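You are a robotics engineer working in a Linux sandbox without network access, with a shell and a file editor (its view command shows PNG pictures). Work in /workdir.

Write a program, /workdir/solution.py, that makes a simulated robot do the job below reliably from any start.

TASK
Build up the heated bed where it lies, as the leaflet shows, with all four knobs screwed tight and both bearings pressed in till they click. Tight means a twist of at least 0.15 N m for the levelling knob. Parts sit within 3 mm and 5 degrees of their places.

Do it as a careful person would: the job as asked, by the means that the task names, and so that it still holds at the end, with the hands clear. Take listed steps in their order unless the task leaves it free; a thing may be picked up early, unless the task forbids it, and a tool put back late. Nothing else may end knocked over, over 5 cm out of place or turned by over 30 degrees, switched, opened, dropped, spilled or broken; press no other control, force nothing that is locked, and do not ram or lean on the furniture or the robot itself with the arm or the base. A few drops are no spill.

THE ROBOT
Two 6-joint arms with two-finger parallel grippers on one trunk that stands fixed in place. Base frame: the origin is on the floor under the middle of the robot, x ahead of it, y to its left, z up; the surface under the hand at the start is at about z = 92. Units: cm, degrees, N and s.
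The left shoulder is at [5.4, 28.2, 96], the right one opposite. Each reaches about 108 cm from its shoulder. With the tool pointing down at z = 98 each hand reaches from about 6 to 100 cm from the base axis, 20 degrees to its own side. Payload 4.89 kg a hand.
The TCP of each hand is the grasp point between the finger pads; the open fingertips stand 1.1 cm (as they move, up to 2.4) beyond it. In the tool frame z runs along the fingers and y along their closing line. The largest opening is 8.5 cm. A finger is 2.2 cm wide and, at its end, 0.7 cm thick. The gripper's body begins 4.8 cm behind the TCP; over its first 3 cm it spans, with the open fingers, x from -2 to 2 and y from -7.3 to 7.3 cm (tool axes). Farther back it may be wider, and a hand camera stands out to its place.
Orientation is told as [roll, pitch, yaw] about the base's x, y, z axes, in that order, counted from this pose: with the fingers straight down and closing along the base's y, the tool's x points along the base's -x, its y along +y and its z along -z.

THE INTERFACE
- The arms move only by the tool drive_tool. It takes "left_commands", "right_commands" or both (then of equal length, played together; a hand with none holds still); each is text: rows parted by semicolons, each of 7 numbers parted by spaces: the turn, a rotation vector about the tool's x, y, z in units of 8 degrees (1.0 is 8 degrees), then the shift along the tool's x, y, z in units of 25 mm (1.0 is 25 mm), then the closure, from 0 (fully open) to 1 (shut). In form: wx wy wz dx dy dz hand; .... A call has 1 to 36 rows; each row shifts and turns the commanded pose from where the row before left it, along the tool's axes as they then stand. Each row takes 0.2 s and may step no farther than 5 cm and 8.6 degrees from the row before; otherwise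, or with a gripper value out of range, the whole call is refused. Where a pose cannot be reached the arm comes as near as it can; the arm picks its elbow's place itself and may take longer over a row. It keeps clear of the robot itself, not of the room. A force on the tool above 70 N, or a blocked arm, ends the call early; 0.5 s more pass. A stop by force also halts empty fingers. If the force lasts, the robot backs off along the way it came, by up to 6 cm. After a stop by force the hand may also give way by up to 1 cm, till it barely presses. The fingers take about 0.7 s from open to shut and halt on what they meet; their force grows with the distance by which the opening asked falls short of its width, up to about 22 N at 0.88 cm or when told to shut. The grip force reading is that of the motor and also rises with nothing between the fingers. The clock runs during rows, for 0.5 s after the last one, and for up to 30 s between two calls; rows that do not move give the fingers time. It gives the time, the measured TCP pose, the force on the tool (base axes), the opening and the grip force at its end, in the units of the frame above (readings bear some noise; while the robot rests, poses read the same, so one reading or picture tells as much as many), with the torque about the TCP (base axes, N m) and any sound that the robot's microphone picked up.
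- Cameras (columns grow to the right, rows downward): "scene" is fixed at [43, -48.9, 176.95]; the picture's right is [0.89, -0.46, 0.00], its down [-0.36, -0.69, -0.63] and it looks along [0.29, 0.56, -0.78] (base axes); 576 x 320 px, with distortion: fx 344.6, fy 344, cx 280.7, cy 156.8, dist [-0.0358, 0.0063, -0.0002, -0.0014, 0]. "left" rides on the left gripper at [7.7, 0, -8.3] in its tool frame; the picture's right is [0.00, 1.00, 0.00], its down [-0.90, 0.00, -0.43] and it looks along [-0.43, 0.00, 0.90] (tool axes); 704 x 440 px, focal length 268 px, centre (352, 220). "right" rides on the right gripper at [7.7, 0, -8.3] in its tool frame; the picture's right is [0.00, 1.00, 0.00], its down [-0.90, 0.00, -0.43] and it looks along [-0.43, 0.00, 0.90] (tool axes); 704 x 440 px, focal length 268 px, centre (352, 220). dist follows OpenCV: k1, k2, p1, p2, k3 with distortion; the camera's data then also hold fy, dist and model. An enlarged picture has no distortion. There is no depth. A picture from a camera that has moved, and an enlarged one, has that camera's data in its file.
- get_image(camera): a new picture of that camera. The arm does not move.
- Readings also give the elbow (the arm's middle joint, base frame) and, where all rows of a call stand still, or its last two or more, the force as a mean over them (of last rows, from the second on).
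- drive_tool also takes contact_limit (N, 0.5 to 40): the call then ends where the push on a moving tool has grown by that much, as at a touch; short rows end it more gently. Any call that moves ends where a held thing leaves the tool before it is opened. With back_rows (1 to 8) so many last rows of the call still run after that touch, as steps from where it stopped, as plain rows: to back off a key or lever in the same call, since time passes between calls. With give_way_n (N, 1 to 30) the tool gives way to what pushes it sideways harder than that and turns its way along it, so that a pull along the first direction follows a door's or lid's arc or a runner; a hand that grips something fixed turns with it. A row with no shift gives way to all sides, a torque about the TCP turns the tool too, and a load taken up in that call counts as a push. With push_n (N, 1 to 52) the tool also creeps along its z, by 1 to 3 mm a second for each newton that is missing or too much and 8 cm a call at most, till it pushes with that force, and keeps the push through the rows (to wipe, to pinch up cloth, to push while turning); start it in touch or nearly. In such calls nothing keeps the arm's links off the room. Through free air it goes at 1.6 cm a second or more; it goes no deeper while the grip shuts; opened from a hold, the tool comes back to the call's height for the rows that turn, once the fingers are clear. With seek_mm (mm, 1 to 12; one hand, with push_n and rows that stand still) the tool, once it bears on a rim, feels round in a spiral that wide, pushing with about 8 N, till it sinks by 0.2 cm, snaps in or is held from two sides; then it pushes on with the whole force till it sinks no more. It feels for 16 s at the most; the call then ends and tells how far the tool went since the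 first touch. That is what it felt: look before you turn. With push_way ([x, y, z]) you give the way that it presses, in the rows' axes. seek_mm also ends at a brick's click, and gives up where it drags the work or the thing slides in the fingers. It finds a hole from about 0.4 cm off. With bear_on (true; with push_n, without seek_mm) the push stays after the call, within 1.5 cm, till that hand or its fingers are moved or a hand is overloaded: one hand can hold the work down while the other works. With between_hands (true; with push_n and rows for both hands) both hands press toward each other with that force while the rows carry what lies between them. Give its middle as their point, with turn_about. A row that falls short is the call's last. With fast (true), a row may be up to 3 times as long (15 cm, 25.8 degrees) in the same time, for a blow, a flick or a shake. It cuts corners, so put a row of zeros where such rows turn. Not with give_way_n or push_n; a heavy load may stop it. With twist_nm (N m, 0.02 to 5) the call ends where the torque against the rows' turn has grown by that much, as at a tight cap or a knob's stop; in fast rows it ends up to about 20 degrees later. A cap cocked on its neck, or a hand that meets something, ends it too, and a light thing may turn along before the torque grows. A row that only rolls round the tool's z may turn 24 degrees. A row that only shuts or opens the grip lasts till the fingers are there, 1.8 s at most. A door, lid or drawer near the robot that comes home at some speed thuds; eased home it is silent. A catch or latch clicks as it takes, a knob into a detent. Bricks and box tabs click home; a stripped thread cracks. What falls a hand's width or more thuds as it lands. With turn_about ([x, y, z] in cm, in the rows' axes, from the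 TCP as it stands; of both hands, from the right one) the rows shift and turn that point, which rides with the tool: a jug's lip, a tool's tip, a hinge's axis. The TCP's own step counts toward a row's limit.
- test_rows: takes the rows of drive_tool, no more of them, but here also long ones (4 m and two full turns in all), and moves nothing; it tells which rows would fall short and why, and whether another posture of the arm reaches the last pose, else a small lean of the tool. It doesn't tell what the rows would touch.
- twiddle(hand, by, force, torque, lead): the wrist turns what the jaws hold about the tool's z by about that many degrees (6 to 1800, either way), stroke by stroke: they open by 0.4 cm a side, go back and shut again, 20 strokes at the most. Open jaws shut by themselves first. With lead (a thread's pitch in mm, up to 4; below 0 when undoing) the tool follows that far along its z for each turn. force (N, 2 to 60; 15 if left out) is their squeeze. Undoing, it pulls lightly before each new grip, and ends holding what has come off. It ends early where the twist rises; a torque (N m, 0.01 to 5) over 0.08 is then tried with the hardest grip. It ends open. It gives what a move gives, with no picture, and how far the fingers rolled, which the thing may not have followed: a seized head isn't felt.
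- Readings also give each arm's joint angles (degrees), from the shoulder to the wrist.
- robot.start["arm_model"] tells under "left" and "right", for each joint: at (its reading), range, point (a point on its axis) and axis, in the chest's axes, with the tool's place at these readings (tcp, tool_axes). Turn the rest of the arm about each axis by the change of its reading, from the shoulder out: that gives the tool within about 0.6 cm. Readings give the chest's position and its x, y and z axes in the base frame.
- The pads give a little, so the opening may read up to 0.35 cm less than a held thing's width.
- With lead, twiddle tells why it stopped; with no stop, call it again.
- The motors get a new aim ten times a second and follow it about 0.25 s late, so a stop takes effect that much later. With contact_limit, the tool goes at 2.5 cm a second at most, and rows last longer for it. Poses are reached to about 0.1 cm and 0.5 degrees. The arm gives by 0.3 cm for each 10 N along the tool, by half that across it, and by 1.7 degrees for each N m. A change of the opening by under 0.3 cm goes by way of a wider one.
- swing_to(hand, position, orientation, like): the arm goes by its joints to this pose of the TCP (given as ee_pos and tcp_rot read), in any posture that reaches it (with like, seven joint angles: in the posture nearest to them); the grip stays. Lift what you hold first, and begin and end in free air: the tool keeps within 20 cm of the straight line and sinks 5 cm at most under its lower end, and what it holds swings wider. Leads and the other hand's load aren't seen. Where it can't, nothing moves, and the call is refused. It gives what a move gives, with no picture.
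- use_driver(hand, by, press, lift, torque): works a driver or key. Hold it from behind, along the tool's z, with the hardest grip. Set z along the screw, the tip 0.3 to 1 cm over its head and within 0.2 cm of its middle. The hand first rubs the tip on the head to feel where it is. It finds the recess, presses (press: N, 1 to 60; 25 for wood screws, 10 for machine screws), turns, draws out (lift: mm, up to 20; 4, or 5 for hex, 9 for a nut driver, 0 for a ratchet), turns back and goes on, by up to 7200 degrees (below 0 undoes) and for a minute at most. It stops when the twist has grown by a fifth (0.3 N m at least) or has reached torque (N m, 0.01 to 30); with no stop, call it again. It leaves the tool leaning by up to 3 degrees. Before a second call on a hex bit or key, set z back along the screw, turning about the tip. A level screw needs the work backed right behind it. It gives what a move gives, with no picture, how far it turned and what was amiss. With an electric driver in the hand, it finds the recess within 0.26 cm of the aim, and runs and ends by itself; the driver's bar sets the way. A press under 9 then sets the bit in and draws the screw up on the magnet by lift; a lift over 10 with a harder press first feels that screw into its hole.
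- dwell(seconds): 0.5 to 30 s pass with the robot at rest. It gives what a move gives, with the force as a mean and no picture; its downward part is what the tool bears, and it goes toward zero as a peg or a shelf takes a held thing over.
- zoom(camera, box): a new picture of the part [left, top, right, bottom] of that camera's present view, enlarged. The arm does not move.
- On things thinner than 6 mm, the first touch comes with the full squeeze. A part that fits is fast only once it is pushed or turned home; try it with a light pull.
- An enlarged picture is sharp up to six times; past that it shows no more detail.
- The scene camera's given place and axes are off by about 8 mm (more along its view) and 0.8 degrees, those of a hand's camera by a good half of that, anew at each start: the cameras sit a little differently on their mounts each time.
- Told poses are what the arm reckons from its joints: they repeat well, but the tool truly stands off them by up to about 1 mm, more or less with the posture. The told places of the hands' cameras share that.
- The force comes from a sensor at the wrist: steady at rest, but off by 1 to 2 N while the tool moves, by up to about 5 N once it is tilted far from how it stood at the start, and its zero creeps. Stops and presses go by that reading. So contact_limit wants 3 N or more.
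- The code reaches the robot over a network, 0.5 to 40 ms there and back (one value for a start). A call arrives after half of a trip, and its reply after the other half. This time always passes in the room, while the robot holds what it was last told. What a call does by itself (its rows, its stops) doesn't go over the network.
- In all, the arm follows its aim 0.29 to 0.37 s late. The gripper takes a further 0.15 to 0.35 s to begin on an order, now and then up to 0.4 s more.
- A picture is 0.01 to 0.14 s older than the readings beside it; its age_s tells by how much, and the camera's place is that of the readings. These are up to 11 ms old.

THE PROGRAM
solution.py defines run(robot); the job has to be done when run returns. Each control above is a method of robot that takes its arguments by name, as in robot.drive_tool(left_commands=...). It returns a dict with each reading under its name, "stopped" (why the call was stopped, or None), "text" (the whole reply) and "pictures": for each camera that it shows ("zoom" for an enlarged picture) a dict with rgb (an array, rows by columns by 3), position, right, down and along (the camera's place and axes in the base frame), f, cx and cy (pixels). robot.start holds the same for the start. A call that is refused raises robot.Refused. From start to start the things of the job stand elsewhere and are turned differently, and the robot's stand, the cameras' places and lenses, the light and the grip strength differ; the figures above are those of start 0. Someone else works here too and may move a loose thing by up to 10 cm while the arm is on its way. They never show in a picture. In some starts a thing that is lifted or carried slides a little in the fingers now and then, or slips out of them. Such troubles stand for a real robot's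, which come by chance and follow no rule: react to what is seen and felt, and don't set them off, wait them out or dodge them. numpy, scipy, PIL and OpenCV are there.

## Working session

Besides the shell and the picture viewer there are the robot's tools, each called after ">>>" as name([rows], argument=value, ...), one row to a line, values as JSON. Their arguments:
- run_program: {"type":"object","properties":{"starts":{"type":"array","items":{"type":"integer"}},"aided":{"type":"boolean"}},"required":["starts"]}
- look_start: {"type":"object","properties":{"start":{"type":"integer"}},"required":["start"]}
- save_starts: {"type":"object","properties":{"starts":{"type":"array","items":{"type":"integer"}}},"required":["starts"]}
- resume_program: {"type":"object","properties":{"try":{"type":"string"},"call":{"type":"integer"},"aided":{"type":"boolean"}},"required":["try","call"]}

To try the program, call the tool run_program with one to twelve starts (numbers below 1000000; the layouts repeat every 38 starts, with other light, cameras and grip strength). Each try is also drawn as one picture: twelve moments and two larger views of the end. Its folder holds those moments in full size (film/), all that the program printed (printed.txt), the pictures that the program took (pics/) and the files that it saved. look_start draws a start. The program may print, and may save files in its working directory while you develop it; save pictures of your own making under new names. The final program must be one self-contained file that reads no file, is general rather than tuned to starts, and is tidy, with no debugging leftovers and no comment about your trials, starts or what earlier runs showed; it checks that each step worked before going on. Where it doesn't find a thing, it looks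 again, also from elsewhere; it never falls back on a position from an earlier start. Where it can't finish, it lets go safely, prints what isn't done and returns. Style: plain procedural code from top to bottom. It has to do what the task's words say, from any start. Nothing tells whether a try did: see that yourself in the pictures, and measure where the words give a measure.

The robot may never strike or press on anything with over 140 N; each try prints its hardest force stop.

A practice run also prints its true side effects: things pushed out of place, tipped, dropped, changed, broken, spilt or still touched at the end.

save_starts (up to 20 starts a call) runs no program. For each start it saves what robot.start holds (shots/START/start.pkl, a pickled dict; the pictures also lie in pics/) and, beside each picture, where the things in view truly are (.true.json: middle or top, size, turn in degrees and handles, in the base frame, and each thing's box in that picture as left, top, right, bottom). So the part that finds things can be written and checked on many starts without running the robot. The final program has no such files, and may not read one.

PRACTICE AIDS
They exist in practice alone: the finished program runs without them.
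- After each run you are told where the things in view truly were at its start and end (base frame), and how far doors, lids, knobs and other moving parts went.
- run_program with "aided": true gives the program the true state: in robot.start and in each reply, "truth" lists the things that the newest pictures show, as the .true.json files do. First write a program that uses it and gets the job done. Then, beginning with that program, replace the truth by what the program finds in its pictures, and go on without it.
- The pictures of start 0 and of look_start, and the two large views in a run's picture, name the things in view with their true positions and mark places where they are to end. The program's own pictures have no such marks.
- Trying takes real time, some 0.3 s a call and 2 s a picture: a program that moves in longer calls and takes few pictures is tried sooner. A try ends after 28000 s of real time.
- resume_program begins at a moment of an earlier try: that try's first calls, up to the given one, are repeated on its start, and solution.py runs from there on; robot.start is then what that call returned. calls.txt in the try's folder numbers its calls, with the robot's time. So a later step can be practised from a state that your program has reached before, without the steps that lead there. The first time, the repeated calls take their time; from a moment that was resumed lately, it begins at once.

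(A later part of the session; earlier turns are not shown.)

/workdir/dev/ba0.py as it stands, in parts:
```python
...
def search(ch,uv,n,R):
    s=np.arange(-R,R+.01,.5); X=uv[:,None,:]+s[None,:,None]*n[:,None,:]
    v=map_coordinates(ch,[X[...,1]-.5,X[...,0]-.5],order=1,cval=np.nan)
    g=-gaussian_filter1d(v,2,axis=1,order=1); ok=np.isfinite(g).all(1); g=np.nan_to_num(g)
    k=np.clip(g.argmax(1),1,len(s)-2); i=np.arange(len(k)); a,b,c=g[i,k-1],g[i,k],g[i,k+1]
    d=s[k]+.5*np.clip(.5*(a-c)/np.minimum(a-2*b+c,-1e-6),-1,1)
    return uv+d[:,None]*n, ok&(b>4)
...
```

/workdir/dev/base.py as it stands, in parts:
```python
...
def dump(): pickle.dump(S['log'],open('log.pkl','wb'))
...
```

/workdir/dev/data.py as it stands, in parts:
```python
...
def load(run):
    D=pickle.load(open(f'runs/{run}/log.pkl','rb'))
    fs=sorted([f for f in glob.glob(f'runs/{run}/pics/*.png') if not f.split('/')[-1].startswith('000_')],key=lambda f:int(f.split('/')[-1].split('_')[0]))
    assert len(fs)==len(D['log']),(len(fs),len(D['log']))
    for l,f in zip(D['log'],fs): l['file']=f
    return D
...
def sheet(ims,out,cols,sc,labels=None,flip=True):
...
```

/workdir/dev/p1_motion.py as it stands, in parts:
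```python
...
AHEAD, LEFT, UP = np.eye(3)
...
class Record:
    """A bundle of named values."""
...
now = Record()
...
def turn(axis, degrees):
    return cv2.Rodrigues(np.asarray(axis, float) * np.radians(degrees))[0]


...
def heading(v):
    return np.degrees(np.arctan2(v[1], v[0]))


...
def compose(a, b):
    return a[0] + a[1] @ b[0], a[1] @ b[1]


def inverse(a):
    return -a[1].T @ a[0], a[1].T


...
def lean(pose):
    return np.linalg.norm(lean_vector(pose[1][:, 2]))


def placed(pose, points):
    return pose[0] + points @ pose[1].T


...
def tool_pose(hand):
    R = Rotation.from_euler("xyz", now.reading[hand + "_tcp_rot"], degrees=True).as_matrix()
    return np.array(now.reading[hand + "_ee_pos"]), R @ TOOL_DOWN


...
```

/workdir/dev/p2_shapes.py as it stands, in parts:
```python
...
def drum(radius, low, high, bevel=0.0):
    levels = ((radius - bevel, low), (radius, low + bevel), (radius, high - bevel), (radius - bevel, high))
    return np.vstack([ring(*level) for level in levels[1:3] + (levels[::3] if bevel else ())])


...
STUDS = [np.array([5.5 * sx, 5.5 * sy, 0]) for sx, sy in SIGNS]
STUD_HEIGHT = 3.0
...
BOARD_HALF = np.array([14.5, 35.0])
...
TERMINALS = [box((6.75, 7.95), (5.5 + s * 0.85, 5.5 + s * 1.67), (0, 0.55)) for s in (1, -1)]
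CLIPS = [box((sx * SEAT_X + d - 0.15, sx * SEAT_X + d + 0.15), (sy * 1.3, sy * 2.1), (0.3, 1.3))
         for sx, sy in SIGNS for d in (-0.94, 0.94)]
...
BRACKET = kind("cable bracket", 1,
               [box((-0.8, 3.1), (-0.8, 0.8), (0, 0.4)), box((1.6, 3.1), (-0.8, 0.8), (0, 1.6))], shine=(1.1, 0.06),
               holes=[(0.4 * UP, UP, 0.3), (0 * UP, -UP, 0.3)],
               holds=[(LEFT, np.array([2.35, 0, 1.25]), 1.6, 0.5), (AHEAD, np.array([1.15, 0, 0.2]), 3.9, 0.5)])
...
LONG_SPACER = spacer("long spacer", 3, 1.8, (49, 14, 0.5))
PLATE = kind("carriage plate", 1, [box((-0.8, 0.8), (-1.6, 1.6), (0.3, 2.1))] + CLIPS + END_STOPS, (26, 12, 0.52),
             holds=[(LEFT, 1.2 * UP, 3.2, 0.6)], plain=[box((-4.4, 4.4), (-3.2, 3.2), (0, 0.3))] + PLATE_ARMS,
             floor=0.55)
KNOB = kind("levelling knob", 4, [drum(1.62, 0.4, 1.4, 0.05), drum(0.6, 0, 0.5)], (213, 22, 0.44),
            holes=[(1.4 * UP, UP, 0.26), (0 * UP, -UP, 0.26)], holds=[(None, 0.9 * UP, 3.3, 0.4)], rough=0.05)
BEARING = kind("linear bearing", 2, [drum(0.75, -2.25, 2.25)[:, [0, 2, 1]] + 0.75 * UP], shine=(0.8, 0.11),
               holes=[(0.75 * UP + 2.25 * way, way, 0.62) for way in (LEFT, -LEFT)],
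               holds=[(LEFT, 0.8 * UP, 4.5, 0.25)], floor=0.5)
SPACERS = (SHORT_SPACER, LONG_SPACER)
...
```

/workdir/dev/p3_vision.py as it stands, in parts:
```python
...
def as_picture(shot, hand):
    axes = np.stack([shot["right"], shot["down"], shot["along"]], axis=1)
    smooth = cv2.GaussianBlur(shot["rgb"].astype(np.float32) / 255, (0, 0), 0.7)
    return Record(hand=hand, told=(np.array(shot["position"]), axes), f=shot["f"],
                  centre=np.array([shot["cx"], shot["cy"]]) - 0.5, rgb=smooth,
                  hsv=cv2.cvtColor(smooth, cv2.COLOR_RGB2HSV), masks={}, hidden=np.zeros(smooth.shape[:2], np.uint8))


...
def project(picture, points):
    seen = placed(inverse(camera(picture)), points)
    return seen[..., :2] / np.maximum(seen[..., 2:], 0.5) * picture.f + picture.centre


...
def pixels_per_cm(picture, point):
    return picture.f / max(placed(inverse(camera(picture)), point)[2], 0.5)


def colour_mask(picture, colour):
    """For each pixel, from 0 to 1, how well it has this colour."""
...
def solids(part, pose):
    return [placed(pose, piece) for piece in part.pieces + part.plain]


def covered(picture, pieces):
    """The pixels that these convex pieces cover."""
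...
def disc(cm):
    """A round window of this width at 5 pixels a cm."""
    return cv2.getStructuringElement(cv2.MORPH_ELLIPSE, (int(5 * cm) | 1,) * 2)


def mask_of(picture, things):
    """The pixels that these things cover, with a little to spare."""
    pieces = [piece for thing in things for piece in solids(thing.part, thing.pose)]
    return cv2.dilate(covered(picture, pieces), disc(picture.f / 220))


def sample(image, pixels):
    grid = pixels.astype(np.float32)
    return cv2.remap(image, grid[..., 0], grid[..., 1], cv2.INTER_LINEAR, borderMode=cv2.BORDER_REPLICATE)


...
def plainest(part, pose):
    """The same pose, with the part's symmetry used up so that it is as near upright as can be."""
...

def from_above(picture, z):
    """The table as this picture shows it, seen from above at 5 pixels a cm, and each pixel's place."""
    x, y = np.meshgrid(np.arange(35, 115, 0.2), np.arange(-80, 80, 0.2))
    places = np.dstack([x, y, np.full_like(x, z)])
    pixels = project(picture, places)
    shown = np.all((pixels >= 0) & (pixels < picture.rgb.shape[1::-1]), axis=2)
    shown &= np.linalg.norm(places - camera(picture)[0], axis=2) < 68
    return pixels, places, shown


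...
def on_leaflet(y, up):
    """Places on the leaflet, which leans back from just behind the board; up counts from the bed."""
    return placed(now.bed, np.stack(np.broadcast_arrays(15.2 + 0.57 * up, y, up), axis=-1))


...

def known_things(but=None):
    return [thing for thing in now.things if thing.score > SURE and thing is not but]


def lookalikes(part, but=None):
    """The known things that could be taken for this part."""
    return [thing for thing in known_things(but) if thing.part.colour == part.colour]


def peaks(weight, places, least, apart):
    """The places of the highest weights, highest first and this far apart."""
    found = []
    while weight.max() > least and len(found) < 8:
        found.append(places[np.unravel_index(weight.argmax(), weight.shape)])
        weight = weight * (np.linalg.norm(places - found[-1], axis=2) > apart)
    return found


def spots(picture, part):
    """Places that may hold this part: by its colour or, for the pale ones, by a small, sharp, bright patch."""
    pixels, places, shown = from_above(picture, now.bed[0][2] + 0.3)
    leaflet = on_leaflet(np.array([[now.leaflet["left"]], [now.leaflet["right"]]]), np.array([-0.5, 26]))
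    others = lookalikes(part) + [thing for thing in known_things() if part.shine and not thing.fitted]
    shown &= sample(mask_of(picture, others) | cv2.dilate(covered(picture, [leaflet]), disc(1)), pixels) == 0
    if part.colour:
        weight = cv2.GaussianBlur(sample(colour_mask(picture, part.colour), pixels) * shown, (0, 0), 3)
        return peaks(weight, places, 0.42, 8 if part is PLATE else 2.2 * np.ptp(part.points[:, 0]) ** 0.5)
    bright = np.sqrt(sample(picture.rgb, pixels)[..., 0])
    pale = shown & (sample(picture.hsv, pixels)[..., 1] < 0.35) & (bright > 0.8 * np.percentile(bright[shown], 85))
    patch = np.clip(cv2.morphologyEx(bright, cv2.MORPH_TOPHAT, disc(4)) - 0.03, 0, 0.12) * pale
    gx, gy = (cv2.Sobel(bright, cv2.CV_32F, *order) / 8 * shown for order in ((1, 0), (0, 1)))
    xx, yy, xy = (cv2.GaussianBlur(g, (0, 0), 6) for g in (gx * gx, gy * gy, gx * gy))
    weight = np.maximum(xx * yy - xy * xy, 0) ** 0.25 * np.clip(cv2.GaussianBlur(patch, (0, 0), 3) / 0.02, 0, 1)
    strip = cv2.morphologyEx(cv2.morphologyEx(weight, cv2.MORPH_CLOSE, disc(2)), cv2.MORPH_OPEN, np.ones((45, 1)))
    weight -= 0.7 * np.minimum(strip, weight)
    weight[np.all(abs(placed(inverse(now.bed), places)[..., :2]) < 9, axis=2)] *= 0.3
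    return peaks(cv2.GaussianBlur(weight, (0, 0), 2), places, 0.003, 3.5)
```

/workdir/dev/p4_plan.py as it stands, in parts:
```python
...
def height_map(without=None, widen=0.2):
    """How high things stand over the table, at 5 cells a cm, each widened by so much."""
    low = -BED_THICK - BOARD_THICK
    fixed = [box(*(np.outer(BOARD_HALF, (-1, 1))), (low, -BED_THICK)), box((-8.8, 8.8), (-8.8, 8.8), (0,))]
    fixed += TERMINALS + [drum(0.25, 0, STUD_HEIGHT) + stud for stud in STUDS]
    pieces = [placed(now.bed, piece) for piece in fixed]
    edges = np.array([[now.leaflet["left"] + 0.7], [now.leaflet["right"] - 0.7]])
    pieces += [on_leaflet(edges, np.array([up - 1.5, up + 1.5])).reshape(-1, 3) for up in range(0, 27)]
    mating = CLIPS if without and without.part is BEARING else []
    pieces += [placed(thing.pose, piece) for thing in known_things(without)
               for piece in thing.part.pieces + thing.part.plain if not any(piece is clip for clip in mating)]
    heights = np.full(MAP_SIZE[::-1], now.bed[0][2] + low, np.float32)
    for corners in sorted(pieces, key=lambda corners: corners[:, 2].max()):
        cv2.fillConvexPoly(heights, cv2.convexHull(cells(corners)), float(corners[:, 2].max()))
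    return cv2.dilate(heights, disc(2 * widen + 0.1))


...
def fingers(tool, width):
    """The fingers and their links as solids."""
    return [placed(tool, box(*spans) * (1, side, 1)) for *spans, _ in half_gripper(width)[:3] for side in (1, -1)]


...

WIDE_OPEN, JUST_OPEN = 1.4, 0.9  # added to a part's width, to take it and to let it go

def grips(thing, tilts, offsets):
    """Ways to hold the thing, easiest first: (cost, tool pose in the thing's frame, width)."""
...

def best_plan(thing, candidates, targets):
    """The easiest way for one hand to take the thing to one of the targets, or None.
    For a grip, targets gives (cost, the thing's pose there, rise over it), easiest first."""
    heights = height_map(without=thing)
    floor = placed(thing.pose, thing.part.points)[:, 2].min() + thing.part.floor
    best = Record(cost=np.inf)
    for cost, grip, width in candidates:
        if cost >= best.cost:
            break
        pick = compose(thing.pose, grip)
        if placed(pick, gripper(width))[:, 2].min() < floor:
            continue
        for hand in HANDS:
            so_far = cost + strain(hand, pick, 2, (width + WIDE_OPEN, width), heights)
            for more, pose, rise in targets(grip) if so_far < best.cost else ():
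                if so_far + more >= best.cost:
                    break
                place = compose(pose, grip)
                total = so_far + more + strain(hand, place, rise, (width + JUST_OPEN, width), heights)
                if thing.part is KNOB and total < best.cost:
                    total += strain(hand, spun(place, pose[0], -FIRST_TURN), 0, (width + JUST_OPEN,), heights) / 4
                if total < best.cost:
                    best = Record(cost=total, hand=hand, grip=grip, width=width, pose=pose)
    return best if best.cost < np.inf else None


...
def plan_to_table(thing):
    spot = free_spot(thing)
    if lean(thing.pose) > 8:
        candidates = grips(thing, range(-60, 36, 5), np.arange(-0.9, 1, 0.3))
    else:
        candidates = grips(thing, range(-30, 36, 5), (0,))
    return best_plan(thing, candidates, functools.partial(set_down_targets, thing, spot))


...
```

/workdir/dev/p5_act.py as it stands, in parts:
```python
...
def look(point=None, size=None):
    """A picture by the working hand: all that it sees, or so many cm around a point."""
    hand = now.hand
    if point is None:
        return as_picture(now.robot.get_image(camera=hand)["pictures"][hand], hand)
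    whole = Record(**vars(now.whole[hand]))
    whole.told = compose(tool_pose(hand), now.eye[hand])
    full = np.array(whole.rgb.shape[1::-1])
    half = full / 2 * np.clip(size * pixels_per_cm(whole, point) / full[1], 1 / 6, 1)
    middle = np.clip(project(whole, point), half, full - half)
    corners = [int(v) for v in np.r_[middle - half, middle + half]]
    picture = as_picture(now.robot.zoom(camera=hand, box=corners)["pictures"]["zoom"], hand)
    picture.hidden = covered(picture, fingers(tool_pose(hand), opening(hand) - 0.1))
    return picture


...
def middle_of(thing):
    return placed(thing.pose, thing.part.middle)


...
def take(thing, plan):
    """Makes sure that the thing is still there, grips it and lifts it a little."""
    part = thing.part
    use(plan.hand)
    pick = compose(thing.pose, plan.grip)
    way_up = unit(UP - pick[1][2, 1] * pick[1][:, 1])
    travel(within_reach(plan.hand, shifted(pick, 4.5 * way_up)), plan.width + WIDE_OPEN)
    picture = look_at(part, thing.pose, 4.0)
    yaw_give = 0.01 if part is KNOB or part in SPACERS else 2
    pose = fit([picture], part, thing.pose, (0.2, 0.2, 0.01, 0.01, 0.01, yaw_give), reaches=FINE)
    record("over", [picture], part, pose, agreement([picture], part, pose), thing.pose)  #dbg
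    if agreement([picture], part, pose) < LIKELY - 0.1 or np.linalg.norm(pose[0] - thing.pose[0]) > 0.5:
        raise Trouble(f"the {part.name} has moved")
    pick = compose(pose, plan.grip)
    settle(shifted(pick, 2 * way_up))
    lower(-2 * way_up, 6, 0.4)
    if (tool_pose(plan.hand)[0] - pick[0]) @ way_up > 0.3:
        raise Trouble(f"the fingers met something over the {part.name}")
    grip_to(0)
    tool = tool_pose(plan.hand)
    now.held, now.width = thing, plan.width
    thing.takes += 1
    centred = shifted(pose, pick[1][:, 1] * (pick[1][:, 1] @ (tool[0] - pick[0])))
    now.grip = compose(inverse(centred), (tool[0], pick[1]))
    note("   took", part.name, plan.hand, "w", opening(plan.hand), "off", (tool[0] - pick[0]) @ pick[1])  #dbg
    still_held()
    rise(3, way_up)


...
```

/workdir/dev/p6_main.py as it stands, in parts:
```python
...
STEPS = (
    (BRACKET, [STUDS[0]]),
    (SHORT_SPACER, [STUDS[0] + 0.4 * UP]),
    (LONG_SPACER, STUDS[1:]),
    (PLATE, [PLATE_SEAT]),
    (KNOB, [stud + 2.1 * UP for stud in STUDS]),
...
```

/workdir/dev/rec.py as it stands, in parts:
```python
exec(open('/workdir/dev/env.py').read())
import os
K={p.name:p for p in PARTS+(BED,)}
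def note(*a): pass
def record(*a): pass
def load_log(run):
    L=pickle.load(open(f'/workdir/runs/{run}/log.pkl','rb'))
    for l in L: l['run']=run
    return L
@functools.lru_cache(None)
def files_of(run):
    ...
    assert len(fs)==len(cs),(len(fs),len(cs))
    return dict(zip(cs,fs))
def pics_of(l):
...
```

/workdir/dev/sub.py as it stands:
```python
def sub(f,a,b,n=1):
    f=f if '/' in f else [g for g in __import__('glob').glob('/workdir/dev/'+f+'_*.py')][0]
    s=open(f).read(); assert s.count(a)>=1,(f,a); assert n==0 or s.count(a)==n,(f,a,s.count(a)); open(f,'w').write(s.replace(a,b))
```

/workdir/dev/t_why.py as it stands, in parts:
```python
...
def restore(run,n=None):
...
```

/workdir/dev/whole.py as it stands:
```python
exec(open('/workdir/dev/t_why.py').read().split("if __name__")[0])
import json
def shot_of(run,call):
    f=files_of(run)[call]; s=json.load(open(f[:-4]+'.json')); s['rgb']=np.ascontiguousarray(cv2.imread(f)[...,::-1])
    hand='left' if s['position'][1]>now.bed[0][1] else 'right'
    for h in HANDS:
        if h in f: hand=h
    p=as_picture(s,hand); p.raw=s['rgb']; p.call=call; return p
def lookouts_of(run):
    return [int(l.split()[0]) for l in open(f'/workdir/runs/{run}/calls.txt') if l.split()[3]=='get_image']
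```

```bash
cd /workdir && cp -r dev dev_bak_016 && python - <<'E'
exec(open('dev/sub.py').read())
sub('p3','15.2 + 0.57 * up','15.7 + 0.58 * up')
sub('p4','''np.array([up - 1.5, up + 1.5])).reshape(-1, 3) for up in range(0, 27)]''','''up + np.array([0, 0.5])).reshape(-1, 3) for up in np.arange(-1, 28, 0.5)]''')
sub('p2','''holds=[(LEFT, 0.8 * UP, 4.5, 0.25)], floor=0.5)''','''holds=[(LEFT, 0.8 * UP, 4.5, 0.25)] + [(AHEAD, 0.75 * UP + y * LEFT, 1.5, 0.25) for y in (0, 1.4, -1.4)],
               floor=0.45)''')
sub('p4','''WIDE_OPEN, JUST_OPEN = 1.4, 0.9  # added to a part's width, to take it and to let it go''','''WIDE_OPEN, JUST_OPEN = 1.4, 0.9  # added to a part's width: to take it, and to let it go or take it from a tight place''')
sub('p4','''def best_plan(thing, candidates, targets):''','''def best_plan(thing, candidates, targets, wider=WIDE_OPEN):''')
sub('p4','''(width + WIDE_OPEN, width), heights)''','''(width + wider, width), heights)''')
sub('p4','''width=width, pose=pose)''','''width=width, wider=wider, pose=pose)''')
sub('p4','''    if lean(thing.pose) > 8:
        candidates = grips(thing, range(-60, 36, 5), np.arange(-0.9, 1, 0.3))
    else:
        candidates = grips(thing, range(-30, 36, 5), (0,))
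    return best_plan(thing, candidates, functools.partial(set_down_targets, thing, spot))''','''    candidates = grips(thing, range(-60 if lean(thing.pose) > 8 else -35, 36, 5), np.arange(-3, 4) * 0.3)
    targets = functools.partial(set_down_targets, thing, spot)
    return best_plan(thing, candidates, targets) or best_plan(thing, candidates, targets, JUST_OPEN)''')
sub('p5','plan.width + WIDE_OPEN)','plan.width + plan.wider)')
E
cat > dev/t_mc.py <<'E'
exec(open('/workdir/dev/t_why.py').read().split("if __name__")[0])
from scipy.spatial import ConvexHull
def scene(run,stage):
    restore(run); now.things=[]; now.held=None
    seq=[(p,pl) for p,places in STEPS for pl in places]
    for p,pl in seq[:stage]:
        now.things.append(Record(part=p,pose=compose(now.bed,(pl,np.eye(3))),score=1,fitted=True,takes=0,turned=0))
def obstacles():
    P=[placed(now.bed,x) for x in TERMINALS+[drum(.25,0,3)+s for s in STUDS]]
    P+=[x for t in now.things for x in solids(t.part,t.pose)]
    return [ConvexHull(x).equations for x in P]
def dense(part):
    rng=np.random.default_rng(0); out=[]
    for pc in part.pieces+part.plain:
        a,b=rng.integers(len(pc),size=(2,300)); w=rng.random((300,1)); out.append(pc[a]*w+pc[b]*(1-w))
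    return np.vstack(out)
def samples(part,n,rng):
    E=obstacles(); D=dense(part); out=[]
    while len(out)<n:
        R0={BEARING:[np.eye(3)],KNOB:[np.eye(3),turn(AHEAD,14),turn(AHEAD,180)],BRACKET:[np.eye(3),turn(AHEAD,90),turn(AHEAD,-90)]}.get(part,[np.eye(3),turn(AHEAD,90),turn(AHEAD,90)])
        R=turn(UP,rng.uniform(0,360))@R0[rng.integers(len(R0))]
        xy=np.array([rng.uniform(-12,15),rng.uniform(-12,12),0]); at=placed(now.bed,xy)-R@part.middle
        ground=now.bed[0][2]-(0 if max(abs(xy))<8 else .3)
        at[2]=ground-(part.points@R[2]).min(); pts=placed((at,R),D)
        loc=placed(inverse(now.bed),pts)
        if np.any(loc[:,0]>16.1+.6*loc[:,2]): continue
        if any(np.any(np.all(pts@e[:,:3].T+e[:,3]<0,axis=1)) for e in E): continue
        out.append((xy,plainest(part,(at,R))))
    return out
if __name__=='__main__':
  run=sys.argv[1]
  for name in sys.argv[3:]:
    part,stage={'b':(BEARING,10),'k':(KNOB,8),'s':(LONG_SPACER,3),'c':(BRACKET,0)}[name]
    scene(run,stage); res=Counter(); t0=time.time(); bad=[]
    for xy,pose in samples(part,int(sys.argv[2]),np.random.default_rng(1)):
        th=Record(part=part,pose=pose,score=1,fitted=False,takes=1,turned=0); now.things.append(th); t1=time.time()
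        pl=plan_to_table(th); now.things.remove(th)
        under=part in(BEARING,KNOB) and abs(xy[0])<4.4 and abs(xy[1])<3.2
        r='under' if under and not pl else 'none' if pl is None else f'w{pl.width}+{pl.wider}'; res[r]+=1
        if r=='none': bad.append((xy[:2].round(1).tolist(),round(heading(pose[1][:,1])),round(lean(pose)),round(time.time()-t1)))
    print(part.name,dict(res),round(time.time()-t0)); print('   ',bad,flush=True)
E
(timeout 550 python dev/t_mc.py 016_start10 40 b c > /tmp/mc1.txt 2>&1 &) ; timeout 550 python dev/t_mc.py 016_start10 30 k s; cat /tmp/mc1.txt
```

```text
levelling knob {'w3.3+1.4': 24, 'none': 5, 'under': 1} 80
    [([-3.1, 6.9], -166, 14, 1), ([8.7, -6.9], 88, 180, 5), ([5.7, -1.7], 90, 0, 6), ([-5.1, -10.2], 88, 14, 1), ([-0.6, 4.0], 135, 180, 6)]
long spacer {'w1.6+1.4': 29, 'w1.8+1.4': 1} 64
    []
linear bearing {'w4.5+1.4': 16, 'under': 6, 'w1.5+1.4': 13, 'none': 5} 32
    [([7.6, 1.0], 76, 0, 1), ([-1.9, -4.4], 149, 0, 1), ([-4.9, -1.9], 92, 0, 2), ([5.7, -1.7], -9, 0, 2), ([6.0, -1.1], -118, 0, 3)]
cable bracket {'w3.9+1.4': 26, 'none': 2, 'w1.6+1.4': 12} 56
    [([-3.1, 6.9], -76, 90, 1), ([9.2, -4.9], -88, 90, 1)]
```

```bash
cd /workdir && cat > dev/mk_pale.py <<'E'
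# test set: whole pictures with the true places of loose pale parts at that time
exec(open('/workdir/dev/whole.py').read())
import re
cases=[]
for d in sorted(glob.glob('/workdir/runs/01[456]_start*')):
    run=d.split('/')[-1]; lines=open(d+'/log.txt').read().splitlines()
    ev=[]
    for l in lines:
        c=int(l.split()[1][1:]) if re.match(r'\s*\d+ c\d+',l) else None
        if c is None: continue
        m=re.search(r'(identify|examine) (cable br|linear b) ([\d.]+) true \[(.*?)\] \d+ at \[(.*?)\]',l)
        if m: ev.append((c,'seen',m[2],np.array(m[5].split(),float)-np.array(m[4].split(),float)))
        m=re.search(r'took (cable br|linear b)',l)
        if m: ev.append((c,'took',m[1],None))
        if 'TROUBLE' in l and 'fingers' in l and ('bracket' in l or 'bearing' in l): ev.append((c,'lost',None,None))
    states=sorted(int(f.split('state')[1][:-4]) for f in glob.glob(d+'/state*.pkl'))
    for e in ev:
        if e[1]!='lost': continue
        end=min([x[0] for x in ev if x[1]=='took' and x[0]>e[0]]+[e[0]+140])
        T=[]
        for x in ev:
            if x[1]=='seen' and e[0]<x[0]<end and all(np.linalg.norm(x[3]-t[1])>.5 for t in T): T.append((x[2],x[3]))
        cs=[c for c in lookouts_of(run) if e[0]<c<end][:6]
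        st=max([s for s in states if s<e[0]] or [states[0]])
        print(run,e[0],st,cs,[(t[0],t[1].round(1).tolist()) for t in T])
        cases.append((run,e[0],st,cs,T))
pickle.dump(cases,open('/workdir/dev/pale_cases.pkl','wb'))
E
python dev/mk_pale.py
```

```text
014_start0 96 129 [] [('cable br', [72.8, 36.6, 93.7])]
014_start0 107 129 [] [('cable br', [73.7, 36.2, 93.7])]
014_start24 53 74 [] [('cable br', [89.6, 47.4, 92.8])]
016_start10 73 103 [80] [('cable br', [69.8, 2.6, 93.7])]
016_start10 985 970 [994] [('linear b', [81.6, 24.9, 93.7]), ('linear b', [89.1, 35.9, 93.7])]
016_start10 1009 970 [1016, 1030, 1040, 1051, 1061, 1077] [('linear b', [81.2, 13.0, 93.9]), ('linear b', [89.1, 35.9, 93.7])]
016_start21 106 179 [113, 123, 134] [('cable br', [78.9, 22.4, 94.0])]
016_start21 156 179 [] [('cable br', [83.0, 10.8, 93.7])]
016_start21 730 715 [] [('linear b', [76.9, 22.4, 93.7])]
016_start33 55 85 [62] [('cable br', [62.3, 32.8, 93.7])]
016_start33 693 678 [700, 710, 721, 731] [('linear b', [72.2, 15.9, 93.9]), ('linear b', [74.1, 40.9, 93.7])]
016_start34 60 109 [67] [('cable br', [87.6, 26.8, 94.1])]
016_start37 57 92 [64] [('cable br', [80.1, 7.7, 94.0])]
016_start37 787 771 [796] [('linear b', [76.9, 14.4, 93.7]), ('linear b', [84.3, 31.1, 93.7])]
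016_start6 56 1781 [65, 78, 88, 98, 108, 119] [('cable br', [76.9, -3.5, 94.0])]
```

```bash
cd /workdir && python - <<'E'
exec(open('dev/sub.py').read())
sub('p3','''def known_things(but=None):''','''def off_board(places):
    """How far outside the board these places lie."""
    return np.max(abs(placed(inverse(now.bed), places)[..., :2]) - BOARD_HALF, axis=-1)


def known_things(but=None):''')
sub('p3','''np.array([-0.5, 26]))''','''np.array([1.8, 28]))''')
sub('p3','''    shown &= sample(mask_of(picture, others) | cv2.dilate(covered(picture, [leaflet]), disc(1)), pixels) == 0
''','''    fittings = [placed(now.bed, piece) for piece in BED_FITTINGS if part.shine]
    shown &= sample(mask_of(picture, others) | cv2.dilate(covered(picture, [leaflet] + fittings), disc(1)), pixels) == 0
    shown &= off_board(places) < FARTHEST
''')
sub('p3','''    bright = np.sqrt(sample(picture.rgb, pixels)[..., 0])''','''    bright = np.sqrt(sample(picture.rgb, pixels).min(axis=2))''')
sub('p3','''    weight[np.all(abs(placed(inverse(now.bed), places)[..., :2]) < 9, axis=2)] *= 0.3
''','''    weight[np.all(abs(placed(inverse(now.bed), places)[..., :2]) < 9, axis=2)] *= 0.4
    if now.dropped_at is not None:
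        weight *= 1 + 4 / (1 + (np.linalg.norm(places - now.dropped_at, axis=2) / 15) ** 4)
''')
sub('p3','''np.arange(35, 115, 0.2)''','''np.arange(35, 108, 0.2)''')
sub('p3','''def from_above(picture, z):''','''NEARBY, FARTHEST = 13, 24  # how far off the board parts are laid out, and how far off they are sought


def from_above(picture, z):''')
sub('p2','''CLIPS = [''','''BED_FITTINGS = TERMINALS + [drum(0.25, 0, STUD_HEIGHT) + stud for stud in STUDS]
CLIPS = [''')
sub('p4','''    fixed += TERMINALS + [drum(0.25, 0, STUD_HEIGHT) + stud for stud in STUDS]
    pieces = [placed(now.bed, piece) for piece in fixed]''','''    pieces = [placed(now.bed, piece) for piece in fixed + BED_FITTINGS]''')
E
cat > dev/t_spots2.py <<'E'
exec(open('/workdir/dev/whole.py').read())
import re
def first_state(run): return min(int(f.split('state')[1][:-4]) for f in glob.glob(f'/workdir/runs/{run}/state*.pkl'))
def ranks(p,T):
    S=spots(p,BEARING); out=[]
    for name,t in T:
        k=[i for i,s in enumerate(S) if np.linalg.norm((s-t)[:2])<2.2]
        px=project(p,t); vis=np.all((px>0)&(px<(704,440)))
        out.append(k[0] if k else '-' if vis else ' ')
    return out
if 'lost' in sys.argv:
  for run,c,st,cs,T in pickle.load(open('/workdir/dev/pale_cases.pkl','rb')):
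    if not cs: continue
    restore(run,st); 
    if st>c: now.things=[t for t in now.things if t.part is not BRACKET]
    now.things=[t for t in now.things if not(t.part.shine and not t.fitted and np.linalg.norm(middle_of(t)-T[0][1])<30 and t.part.name[:8]==T[0][0])] 
    r=[]
    for drop in (None,T[0][1]+(5,-7,0)):
        now.dropped_at=drop; r.append([ranks(shot_of(run,k),T[:1])[0] for k in cs])
    print(run,c,T[0][0],r)
if 'start' in sys.argv:
  seen=set(); now.dropped_at=None
  for d in sorted(glob.glob('/workdir/runs/01[456]_start*')):
    run=d.split('/')[-1]; n=int(run.split('start')[1])
    if n in seen: continue
    seen.add(n); restore(run,first_state(run)); now.things=[t for t in now.things if t.part.colour]
    T={}
    for f in glob.glob(f'/workdir/shots/{n}/pics/*.true.json'):
        for t in json.load(open(f))['things']:
            if t['name'] in('cable bracket','linear bearing'): T[tuple(t['centre'])]=t['name']
    T=sorted([(v,np.array(k)) for k,v in T.items()],key=lambda t:t[0])
    end=int(re.search(r'c(\d+) survey',open(d+'/log.txt').read())[1])
    cs=[c for c in lookouts_of(run)[1:] if c<=end]
    print(run,' | '.join(','.join(map(str,ranks(shot_of(run,k),T))) for k in cs))
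E
python dev/t_spots2.py lost start
```

```text
016_start10 73 cable br [[4], [0]]
016_start10 985 linear b [[5], [0]]
016_start10 1009 linear b [['-', '-', 0, 3, 3, '-'], [1, 0, 0, 0, 0, 0]]
016_start21 106 cable br [['-', '-', '-'], [3, '-', 2]]
016_start33 55 cable br [[0], [0]]
016_start33 693 linear b [['-', '-', '-', '-'], [1, 6, 4, 5]]
016_start34 60 cable br [[7], [1]]
016_start37 57 cable br [['-'], [6]]
016_start37 787 linear b [['-'], [0]]
016_start6 56 cable br [['-', 4, ' ', 3, 6, 4], [2, 0, ' ', 1, 1, 0]]
014_start0 1,0,4 | -,0,2 | 3,0,2 |  , , 
014_start1 -,0,1 | 6,0,1 | 7,1,0
014_start12 1,2,- | -,0,4 | -,0,4 |  , , 
014_start14 0,1,2 | -,0,1 | -,0,1 |  , , 
014_start15 -,0,1 | -,0,1 | -,1,0
014_start2 5,0,1 | 7,0,1 | -,0,1
014_start21 0,1,4 | -,0,1 | -,2,0
014_start22 4,0,1 | 6,1,0 | 6,1,0
014_start24 0,1,4 | 6,0,2 | 4,0,3 |  , , 
014_start28 2,0,3 | 3,0,1 | 5,0,1 | 2, , 
014_start30 3,0,4 | 2,0,1 | 2,0,1
014_start7 -,0,1 | -,0,1 | 6,0,1
015_start10 4,0,1 | 5,0,2 | 5,0,1
015_start16 2,1,0 | 4,0,1 | 2,1,0
015_start18 0,2,1 | 0,1,2 | 0,1,2
015_start19 1,0,2 | 4,0,1 | 4,0,1
015_start20 7,0,1 | 6,0,1 | 7,0,1 | 1, ,-
015_start25 2,0,1 | 3,0,1 | 4,0,1
015_start26 0,2,4 | 0,2,3 | 0,2,3
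015_start27 -,0,1 | 5,0,1 | 6,0,1
015_start29 3,0,1 | 4,0,1 | 3,0,1 |  , , 
015_start31 3,0,2 | 1,0,2 | 1,0,2 | 0, , 
015_start6 0,1,2 | 3,0,1 | 2,0,1
015_start8 0,1,3 | 2,0,1 | 3,0,1
016_start32 2,0,3 | -,0,1 | -,0,1 |  , , 
016_start33 0,1,3 | 0,1,2 | 0,1,2
016_start34 2,1,3 | -,0,1 | -,0,1
016_start35 -,0,3 | -,0,2 | 7,0,1 | 0, , 
016_start36 7,0,1 | 6,0,1 | 7,0,1
016_start37 1,0,2 | 2,1,0 | 2,1,0
```

```bash
cd /workdir && cat >> dev/t_spots2.py <<'E'
if 'draw' in sys.argv:
  now.dropped_at=None; ims=[]; lab=[]
  for run in sys.argv[2:]:
    run,_,k=run.partition(':'); restore(run,first_state(run)); now.things=[t for t in now.things if t.part.colour]
    p=shot_of(run,int(k) if k else lookouts_of(run)[3]); im=np.ascontiguousarray(p.raw[::-1,::-1])
    for i,s in enumerate(spots(p,BEARING)):
        a=(np.array([703,439])-project(p,s)).astype(int); cv2.circle(im,tuple(a),12,(255,0,255),1); cv2.putText(im,str(i),tuple(a+10),0,.5,(255,0,255),1)
    ims.append(im); lab.append(run)
  sheet(ims,'tmp_a.png',2,1,lab,flip=False)
E
python dev/t_spots2.py draw 014_start1 014_start15 014_start7 015_start20 016_start36 016_start35
```

```text
(no output)
```

View /workdir/tmp_a.png

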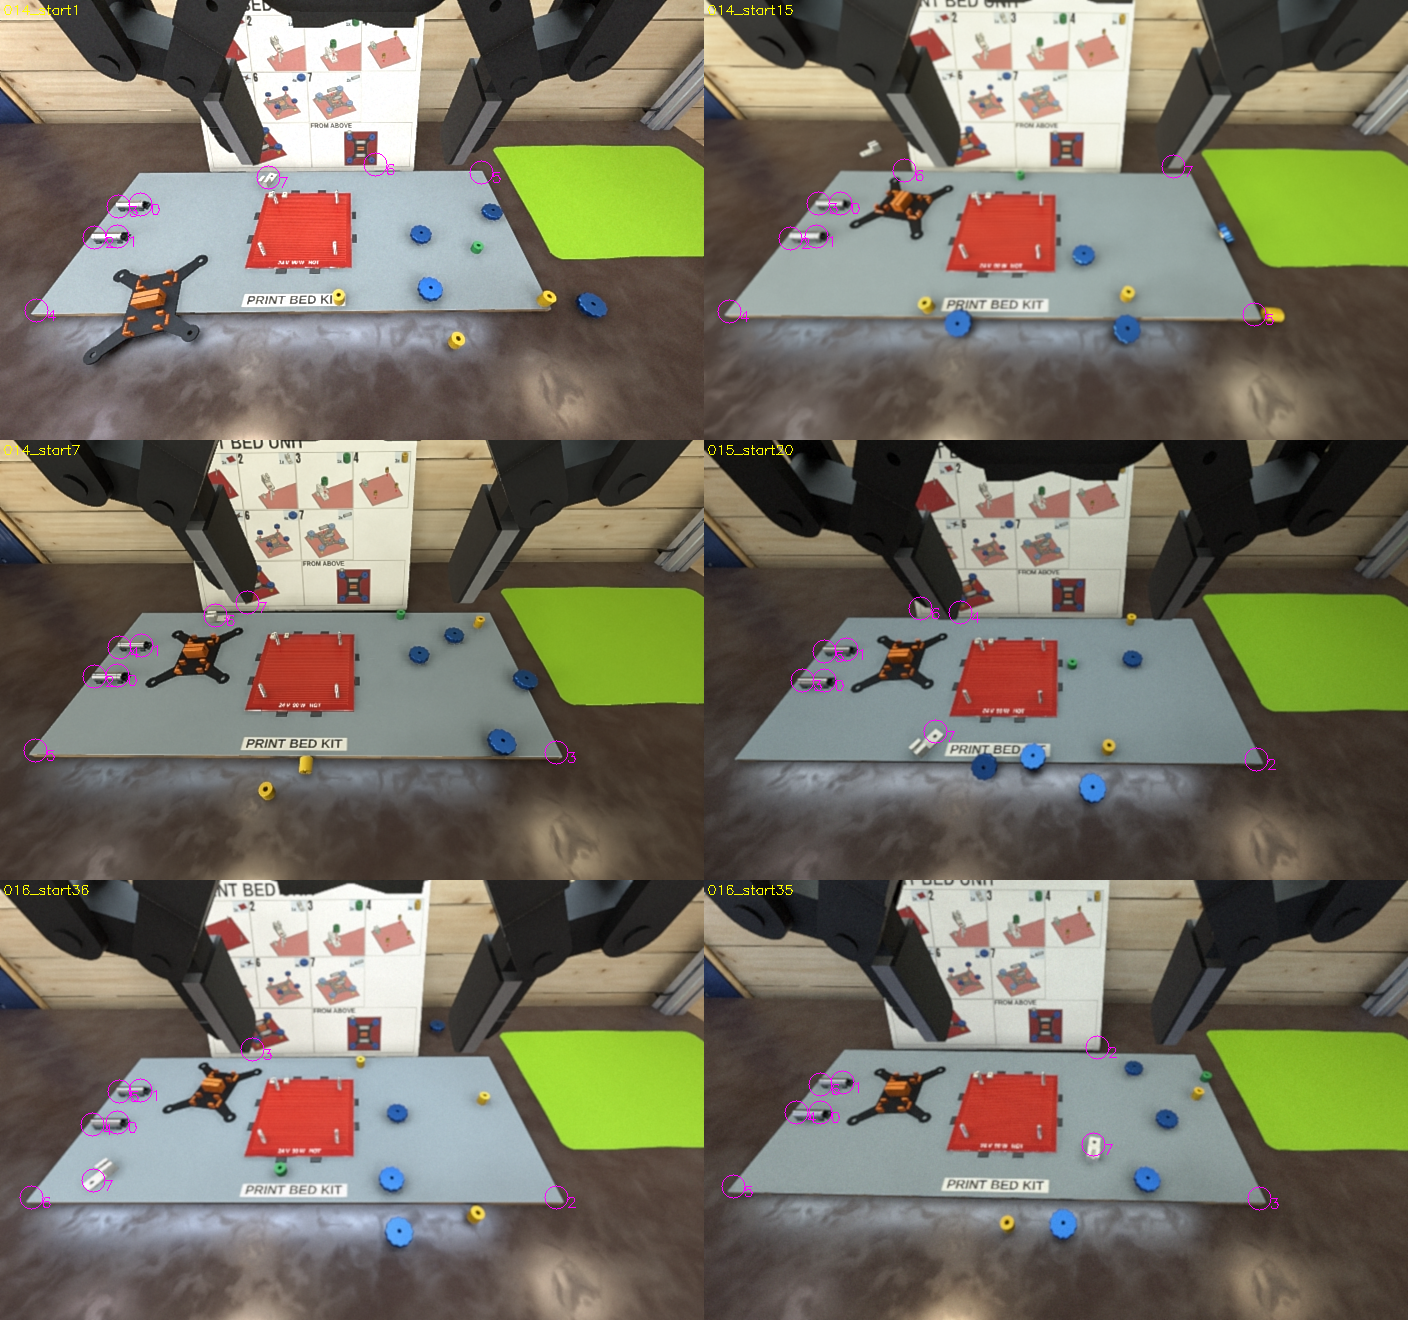

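```bash
cd /workdir && python - <<'E'
exec(open('dev/sub.py').read())
s=open('dev/p3_vision.py').read()
a=s.index('def peaks(')
s=s[:a]+'''def peaks(weight, places, least, apart):
    """The places of the highest weights, highest first and this far apart."""
    found = []
    while weight.max() > least and len(found) < 10:
        found.append(places[np.unravel_index(weight.argmax(), weight.shape)])
        weight = weight * (np.linalg.norm(places - found[-1], axis=2) > apart)
    return found


def searchable(picture, part):
    """The view from above, less what is too far off, the leaflet and the known things that could mislead."""
    pixels, places, shown = from_above(picture, now.bed[0][2] + 0.3)
    edges = np.array([[now.leaflet["left"]], [now.leaflet["right"]]])
    fixed = [on_leaflet(edges, np.array([-0.8 if part.shine else 1.8, 28]))]
    others = lookalikes(part)
    if part.shine:
        fixed += [placed(now.bed, piece) for piece in BED_FITTINGS]
        others += [thing for thing in known_things() if not thing.fitted]
    hidden = picture.hidden | mask_of(picture, others) | cv2.dilate(covered(picture, fixed), disc(1))
    return pixels, places, shown & (sample(hidden, pixels) == 0) & (off_board(places) < FARTHEST)


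def spots(picture, part):
    """Places that may hold this part: by its colour or, for the pale ones, by a small, sharp, bright patch."""
    pixels, places, shown = searchable(picture, part)
    if part.colour:
        weight = cv2.GaussianBlur(sample(colour_mask(picture, part.colour), pixels) * shown, (0, 0), 3)
        return peaks(weight, places, 0.42, 8 if part is PLATE else 2.2 * np.ptp(part.points[:, 0]) ** 0.5)
    bright = np.sqrt(sample(picture.rgb, pixels).min(axis=2))
    pale = shown & (sample(picture.hsv, pixels)[..., 1] < 0.35) & (bright > 0.8 * np.percentile(bright[shown], 85))
    patch = np.clip(cv2.morphologyEx(bright, cv2.MORPH_TOPHAT, disc(4)) - 0.03, 0, 0.12) * pale
    gx, gy = (cv2.Sobel(bright, cv2.CV_32F, *order) / 8 * shown for order in ((1, 0), (0, 1)))
    xx, yy, xy = (cv2.GaussianBlur(g, (0, 0), 6) for g in (gx * gx, gy * gy, gx * gy))
    weight = np.maximum(xx * yy - xy * xy, 0) ** 0.25 * np.clip(cv2.GaussianBlur(patch, (0, 0), 3) / 0.02, 0, 1)
    strip = cv2.morphologyEx(cv2.morphologyEx(weight, cv2.MORPH_CLOSE, disc(2)), cv2.MORPH_OPEN, np.ones((45, 1)))
    weight -= 0.7 * np.minimum(strip, weight)
    from_middle = abs(placed(inverse(now.bed), places)[..., :2])
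    weight[np.all(from_middle < 9, axis=2) | np.all(abs(from_middle - BOARD_HALF) < 2.5, axis=2)] *= 0.4
    if now.dropped_at is not None:
        weight *= 1 + 4 / (1 + (np.linalg.norm(places - now.dropped_at, axis=2) / 15) ** 4)
    return peaks(cv2.GaussianBlur(weight, (0, 0), 2), places, 0.003, 3.5)
'''
open('dev/p3_vision.py','w').write(s)
sub('p5','''    if point is None:
        return as_picture(now.robot.get_image(camera=hand)["pictures"][hand], hand)
    whole = Record(**vars(now.whole[hand]))
    whole.told = compose(tool_pose(hand), now.eye[hand])
    full = np.array(whole.rgb.shape[1::-1])
    half = full / 2 * np.clip(size * pixels_per_cm(whole, point) / full[1], 1 / 6, 1)
    middle = np.clip(project(whole, point), half, full - half)
    corners = [int(v) for v in np.r_[middle - half, middle + half]]
    picture = as_picture(now.robot.zoom(camera=hand, box=corners)["pictures"]["zoom"], hand)
''','''    if point is None:
        picture = as_picture(now.robot.get_image(camera=hand)["pictures"][hand], hand)
    else:
        whole = Record(**vars(now.whole[hand]))
        whole.told = compose(tool_pose(hand), now.eye[hand])
        full = np.array(whole.rgb.shape[1::-1])
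        half = full / 2 * np.clip(size * pixels_per_cm(whole, point) / full[1], 1 / 6, 1)
        middle = np.clip(project(whole, point), half, full - half)
        corners = [int(v) for v in np.r_[middle - half, middle + half]]
        picture = as_picture(now.robot.zoom(camera=hand, box=corners)["pictures"]["zoom"], hand)
''')
E
python - <<'E'
s=open('/workdir/dev/whole.py').read()
s=s.replace("p.call=call; return p","""p.call=call
    st=pickle.load(open(f"/workdir/shots/{int(run.split('start')[1])%38}/start.pkl",'rb')); now.reading=st
    eye=compose(inverse(tool_pose(hand)),as_picture(st['pictures'][hand],hand).told)
    p.hidden=covered(p,fingers(compose(p.told,inverse(eye)),8.4)); return p""")
open('/workdir/dev/whole.py','w').write(s)
E
python dev/t_spots2.py lost start
```

```text
016_start10 73 cable br [[0], [0]]
016_start10 985 linear b [[3], [0]]
016_start10 1009 linear b [[5, 4, 0, 1, 0, 5], [1, 0, 0, 0, 0, 0]]
016_start21 106 cable br [['-', '-', 6], [2, 7, 0]]
016_start33 55 cable br [[0], [0]]
016_start33 693 linear b [[8, '-', '-', '-'], [1, 4, 1, 3]]
016_start34 60 cable br [[2], [0]]
016_start37 57 cable br [[9], [4]]
016_start37 787 linear b [[6], [0]]
016_start6 56 cable br [[2, 0, ' ', 1, 1, 0], [1, 0, ' ', 1, 1, 0]]
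014_start0 1,0,4 | 5,0,2 | 3,0,2 |  , , 
014_start1 4,0,1 | 4,0,1 | 4,1,0
014_start12 1,2,- | -,0,3 | -,0,3 |  , , 
014_start14 0,1,2 | -,0,1 | -,0,1 |  , , 
014_start15 -,0,1 | -,0,1 | -,1,0
014_start2 4,0,1 | 4,0,1 | 4,0,1
014_start21 0,1,3 | -,0,1 | -,2,0
014_start22 4,0,1 | 4,1,0 | 4,1,0
014_start24 0,1,3 | 4,0,1 | 2,0,1 |  , , 
014_start28 1,0,2 | 3,0,1 | 4,0,1 | 0, , 
014_start30 2,0,3 | 2,0,1 | 2,0,1
014_start7 7,0,1 | 6,0,1 | 6,0,1
015_start10 3,0,1 | 3,0,2 | 3,0,1
015_start16 2,1,0 | 3,0,1 | 2,1,0
015_start18 0,2,1 | 0,1,2 | 0,1,2
015_start19 1,0,2 | 3,0,1 | 3,0,1
015_start20 5,0,1 | 4,0,1 | 4,0,1 | 0, ,-
015_start25 2,0,1 | 3,0,1 | 4,0,1
015_start26 0,2,4 | 0,2,3 | 0,2,3
015_start27 6,0,1 | 5,0,1 | 6,0,1
015_start29 3,0,1 | 4,0,1 | 3,0,1 |  , , 
015_start31 3,0,2 | 1,0,2 | 1,0,2 | 0, , 
015_start6 0,1,2 | 3,0,1 | 2,0,1
015_start8 0,1,3 | 2,0,1 | 3,0,1
016_start32 3,0,2 | -,0,1 | -,0,1 |  , , 
016_start33 0,1,3 | 0,1,2 | 0,1,2
016_start34 2,1,3 | -,0,1 | -,0,1
016_start35 4,0,2 | 4,0,1 | 4,0,1 | 0, , 
016_start36 4,0,1 | 4,0,1 | 4,0,1
016_start37 1,0,2 | 2,1,0 | 2,1,0
```

```bash
cd /workdir && grep -m3 "survey" runs/014_start15/log.txt | cut -c1-220; python - <<'E'
exec(open('/workdir/dev/whole.py').read())
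print(lookouts_of('014_start15')[:9])
E
python dev/t_spots2.py draw 014_start15:4 014_start15:42 016_start21:113 016_start37:64 2>&1 | tail -1
```

```text
    45 c44 survey car[79 24]0.79 lev[ 58 -12]0.89 lev[69 -7]0.90 lev[59  9]0.85 lev[ 73 -30]0.72 lon[ 60 -31]0.90 lon[ 63 -13]0.94 lon[61 14]0.94 sho[88  4]0.92 lin[79 36]0.79 lin[72 36]0.78 cab[61 38]0.59 cab[ 91 -25]0.
    76 c76 survey car[79 24]0.79 lev[ 58 -12]0.89 lev[69 -7]0.90 lev[59  9]0.85 lev[ 73 -30]0.72 lon[ 60 -31]0.90 lon[ 63 -13]0.94 lon[61 14]0.94 sho[88  4]0.92 lin[79 36]0.79 lin[72 36]0.78 cab[61 38]0.58 cab[68 -2]0.67
    90 c85 survey car[79 24]0.79 lev[ 58 -12]0.89 lev[69 -7]0.90 lev[59  9]0.85 lev[ 73 -30]0.72 lon[ 60 -31]0.90 lon[ 63 -13]0.94 lon[61 14]0.94 sho[88  4]0.92 lin[79 36]0.79 lin[72 36]0.78 cab[96 38]0.95
[3, 6, 18, 29, 52, 62, 73, 84]
```

```bash
cd /workdir && python dev/t_spots2.py draw 014_start15:6 014_start15:18 016_start21:113 016_start37:64 2>&1 | tail -1
```

```text
(no output)
```

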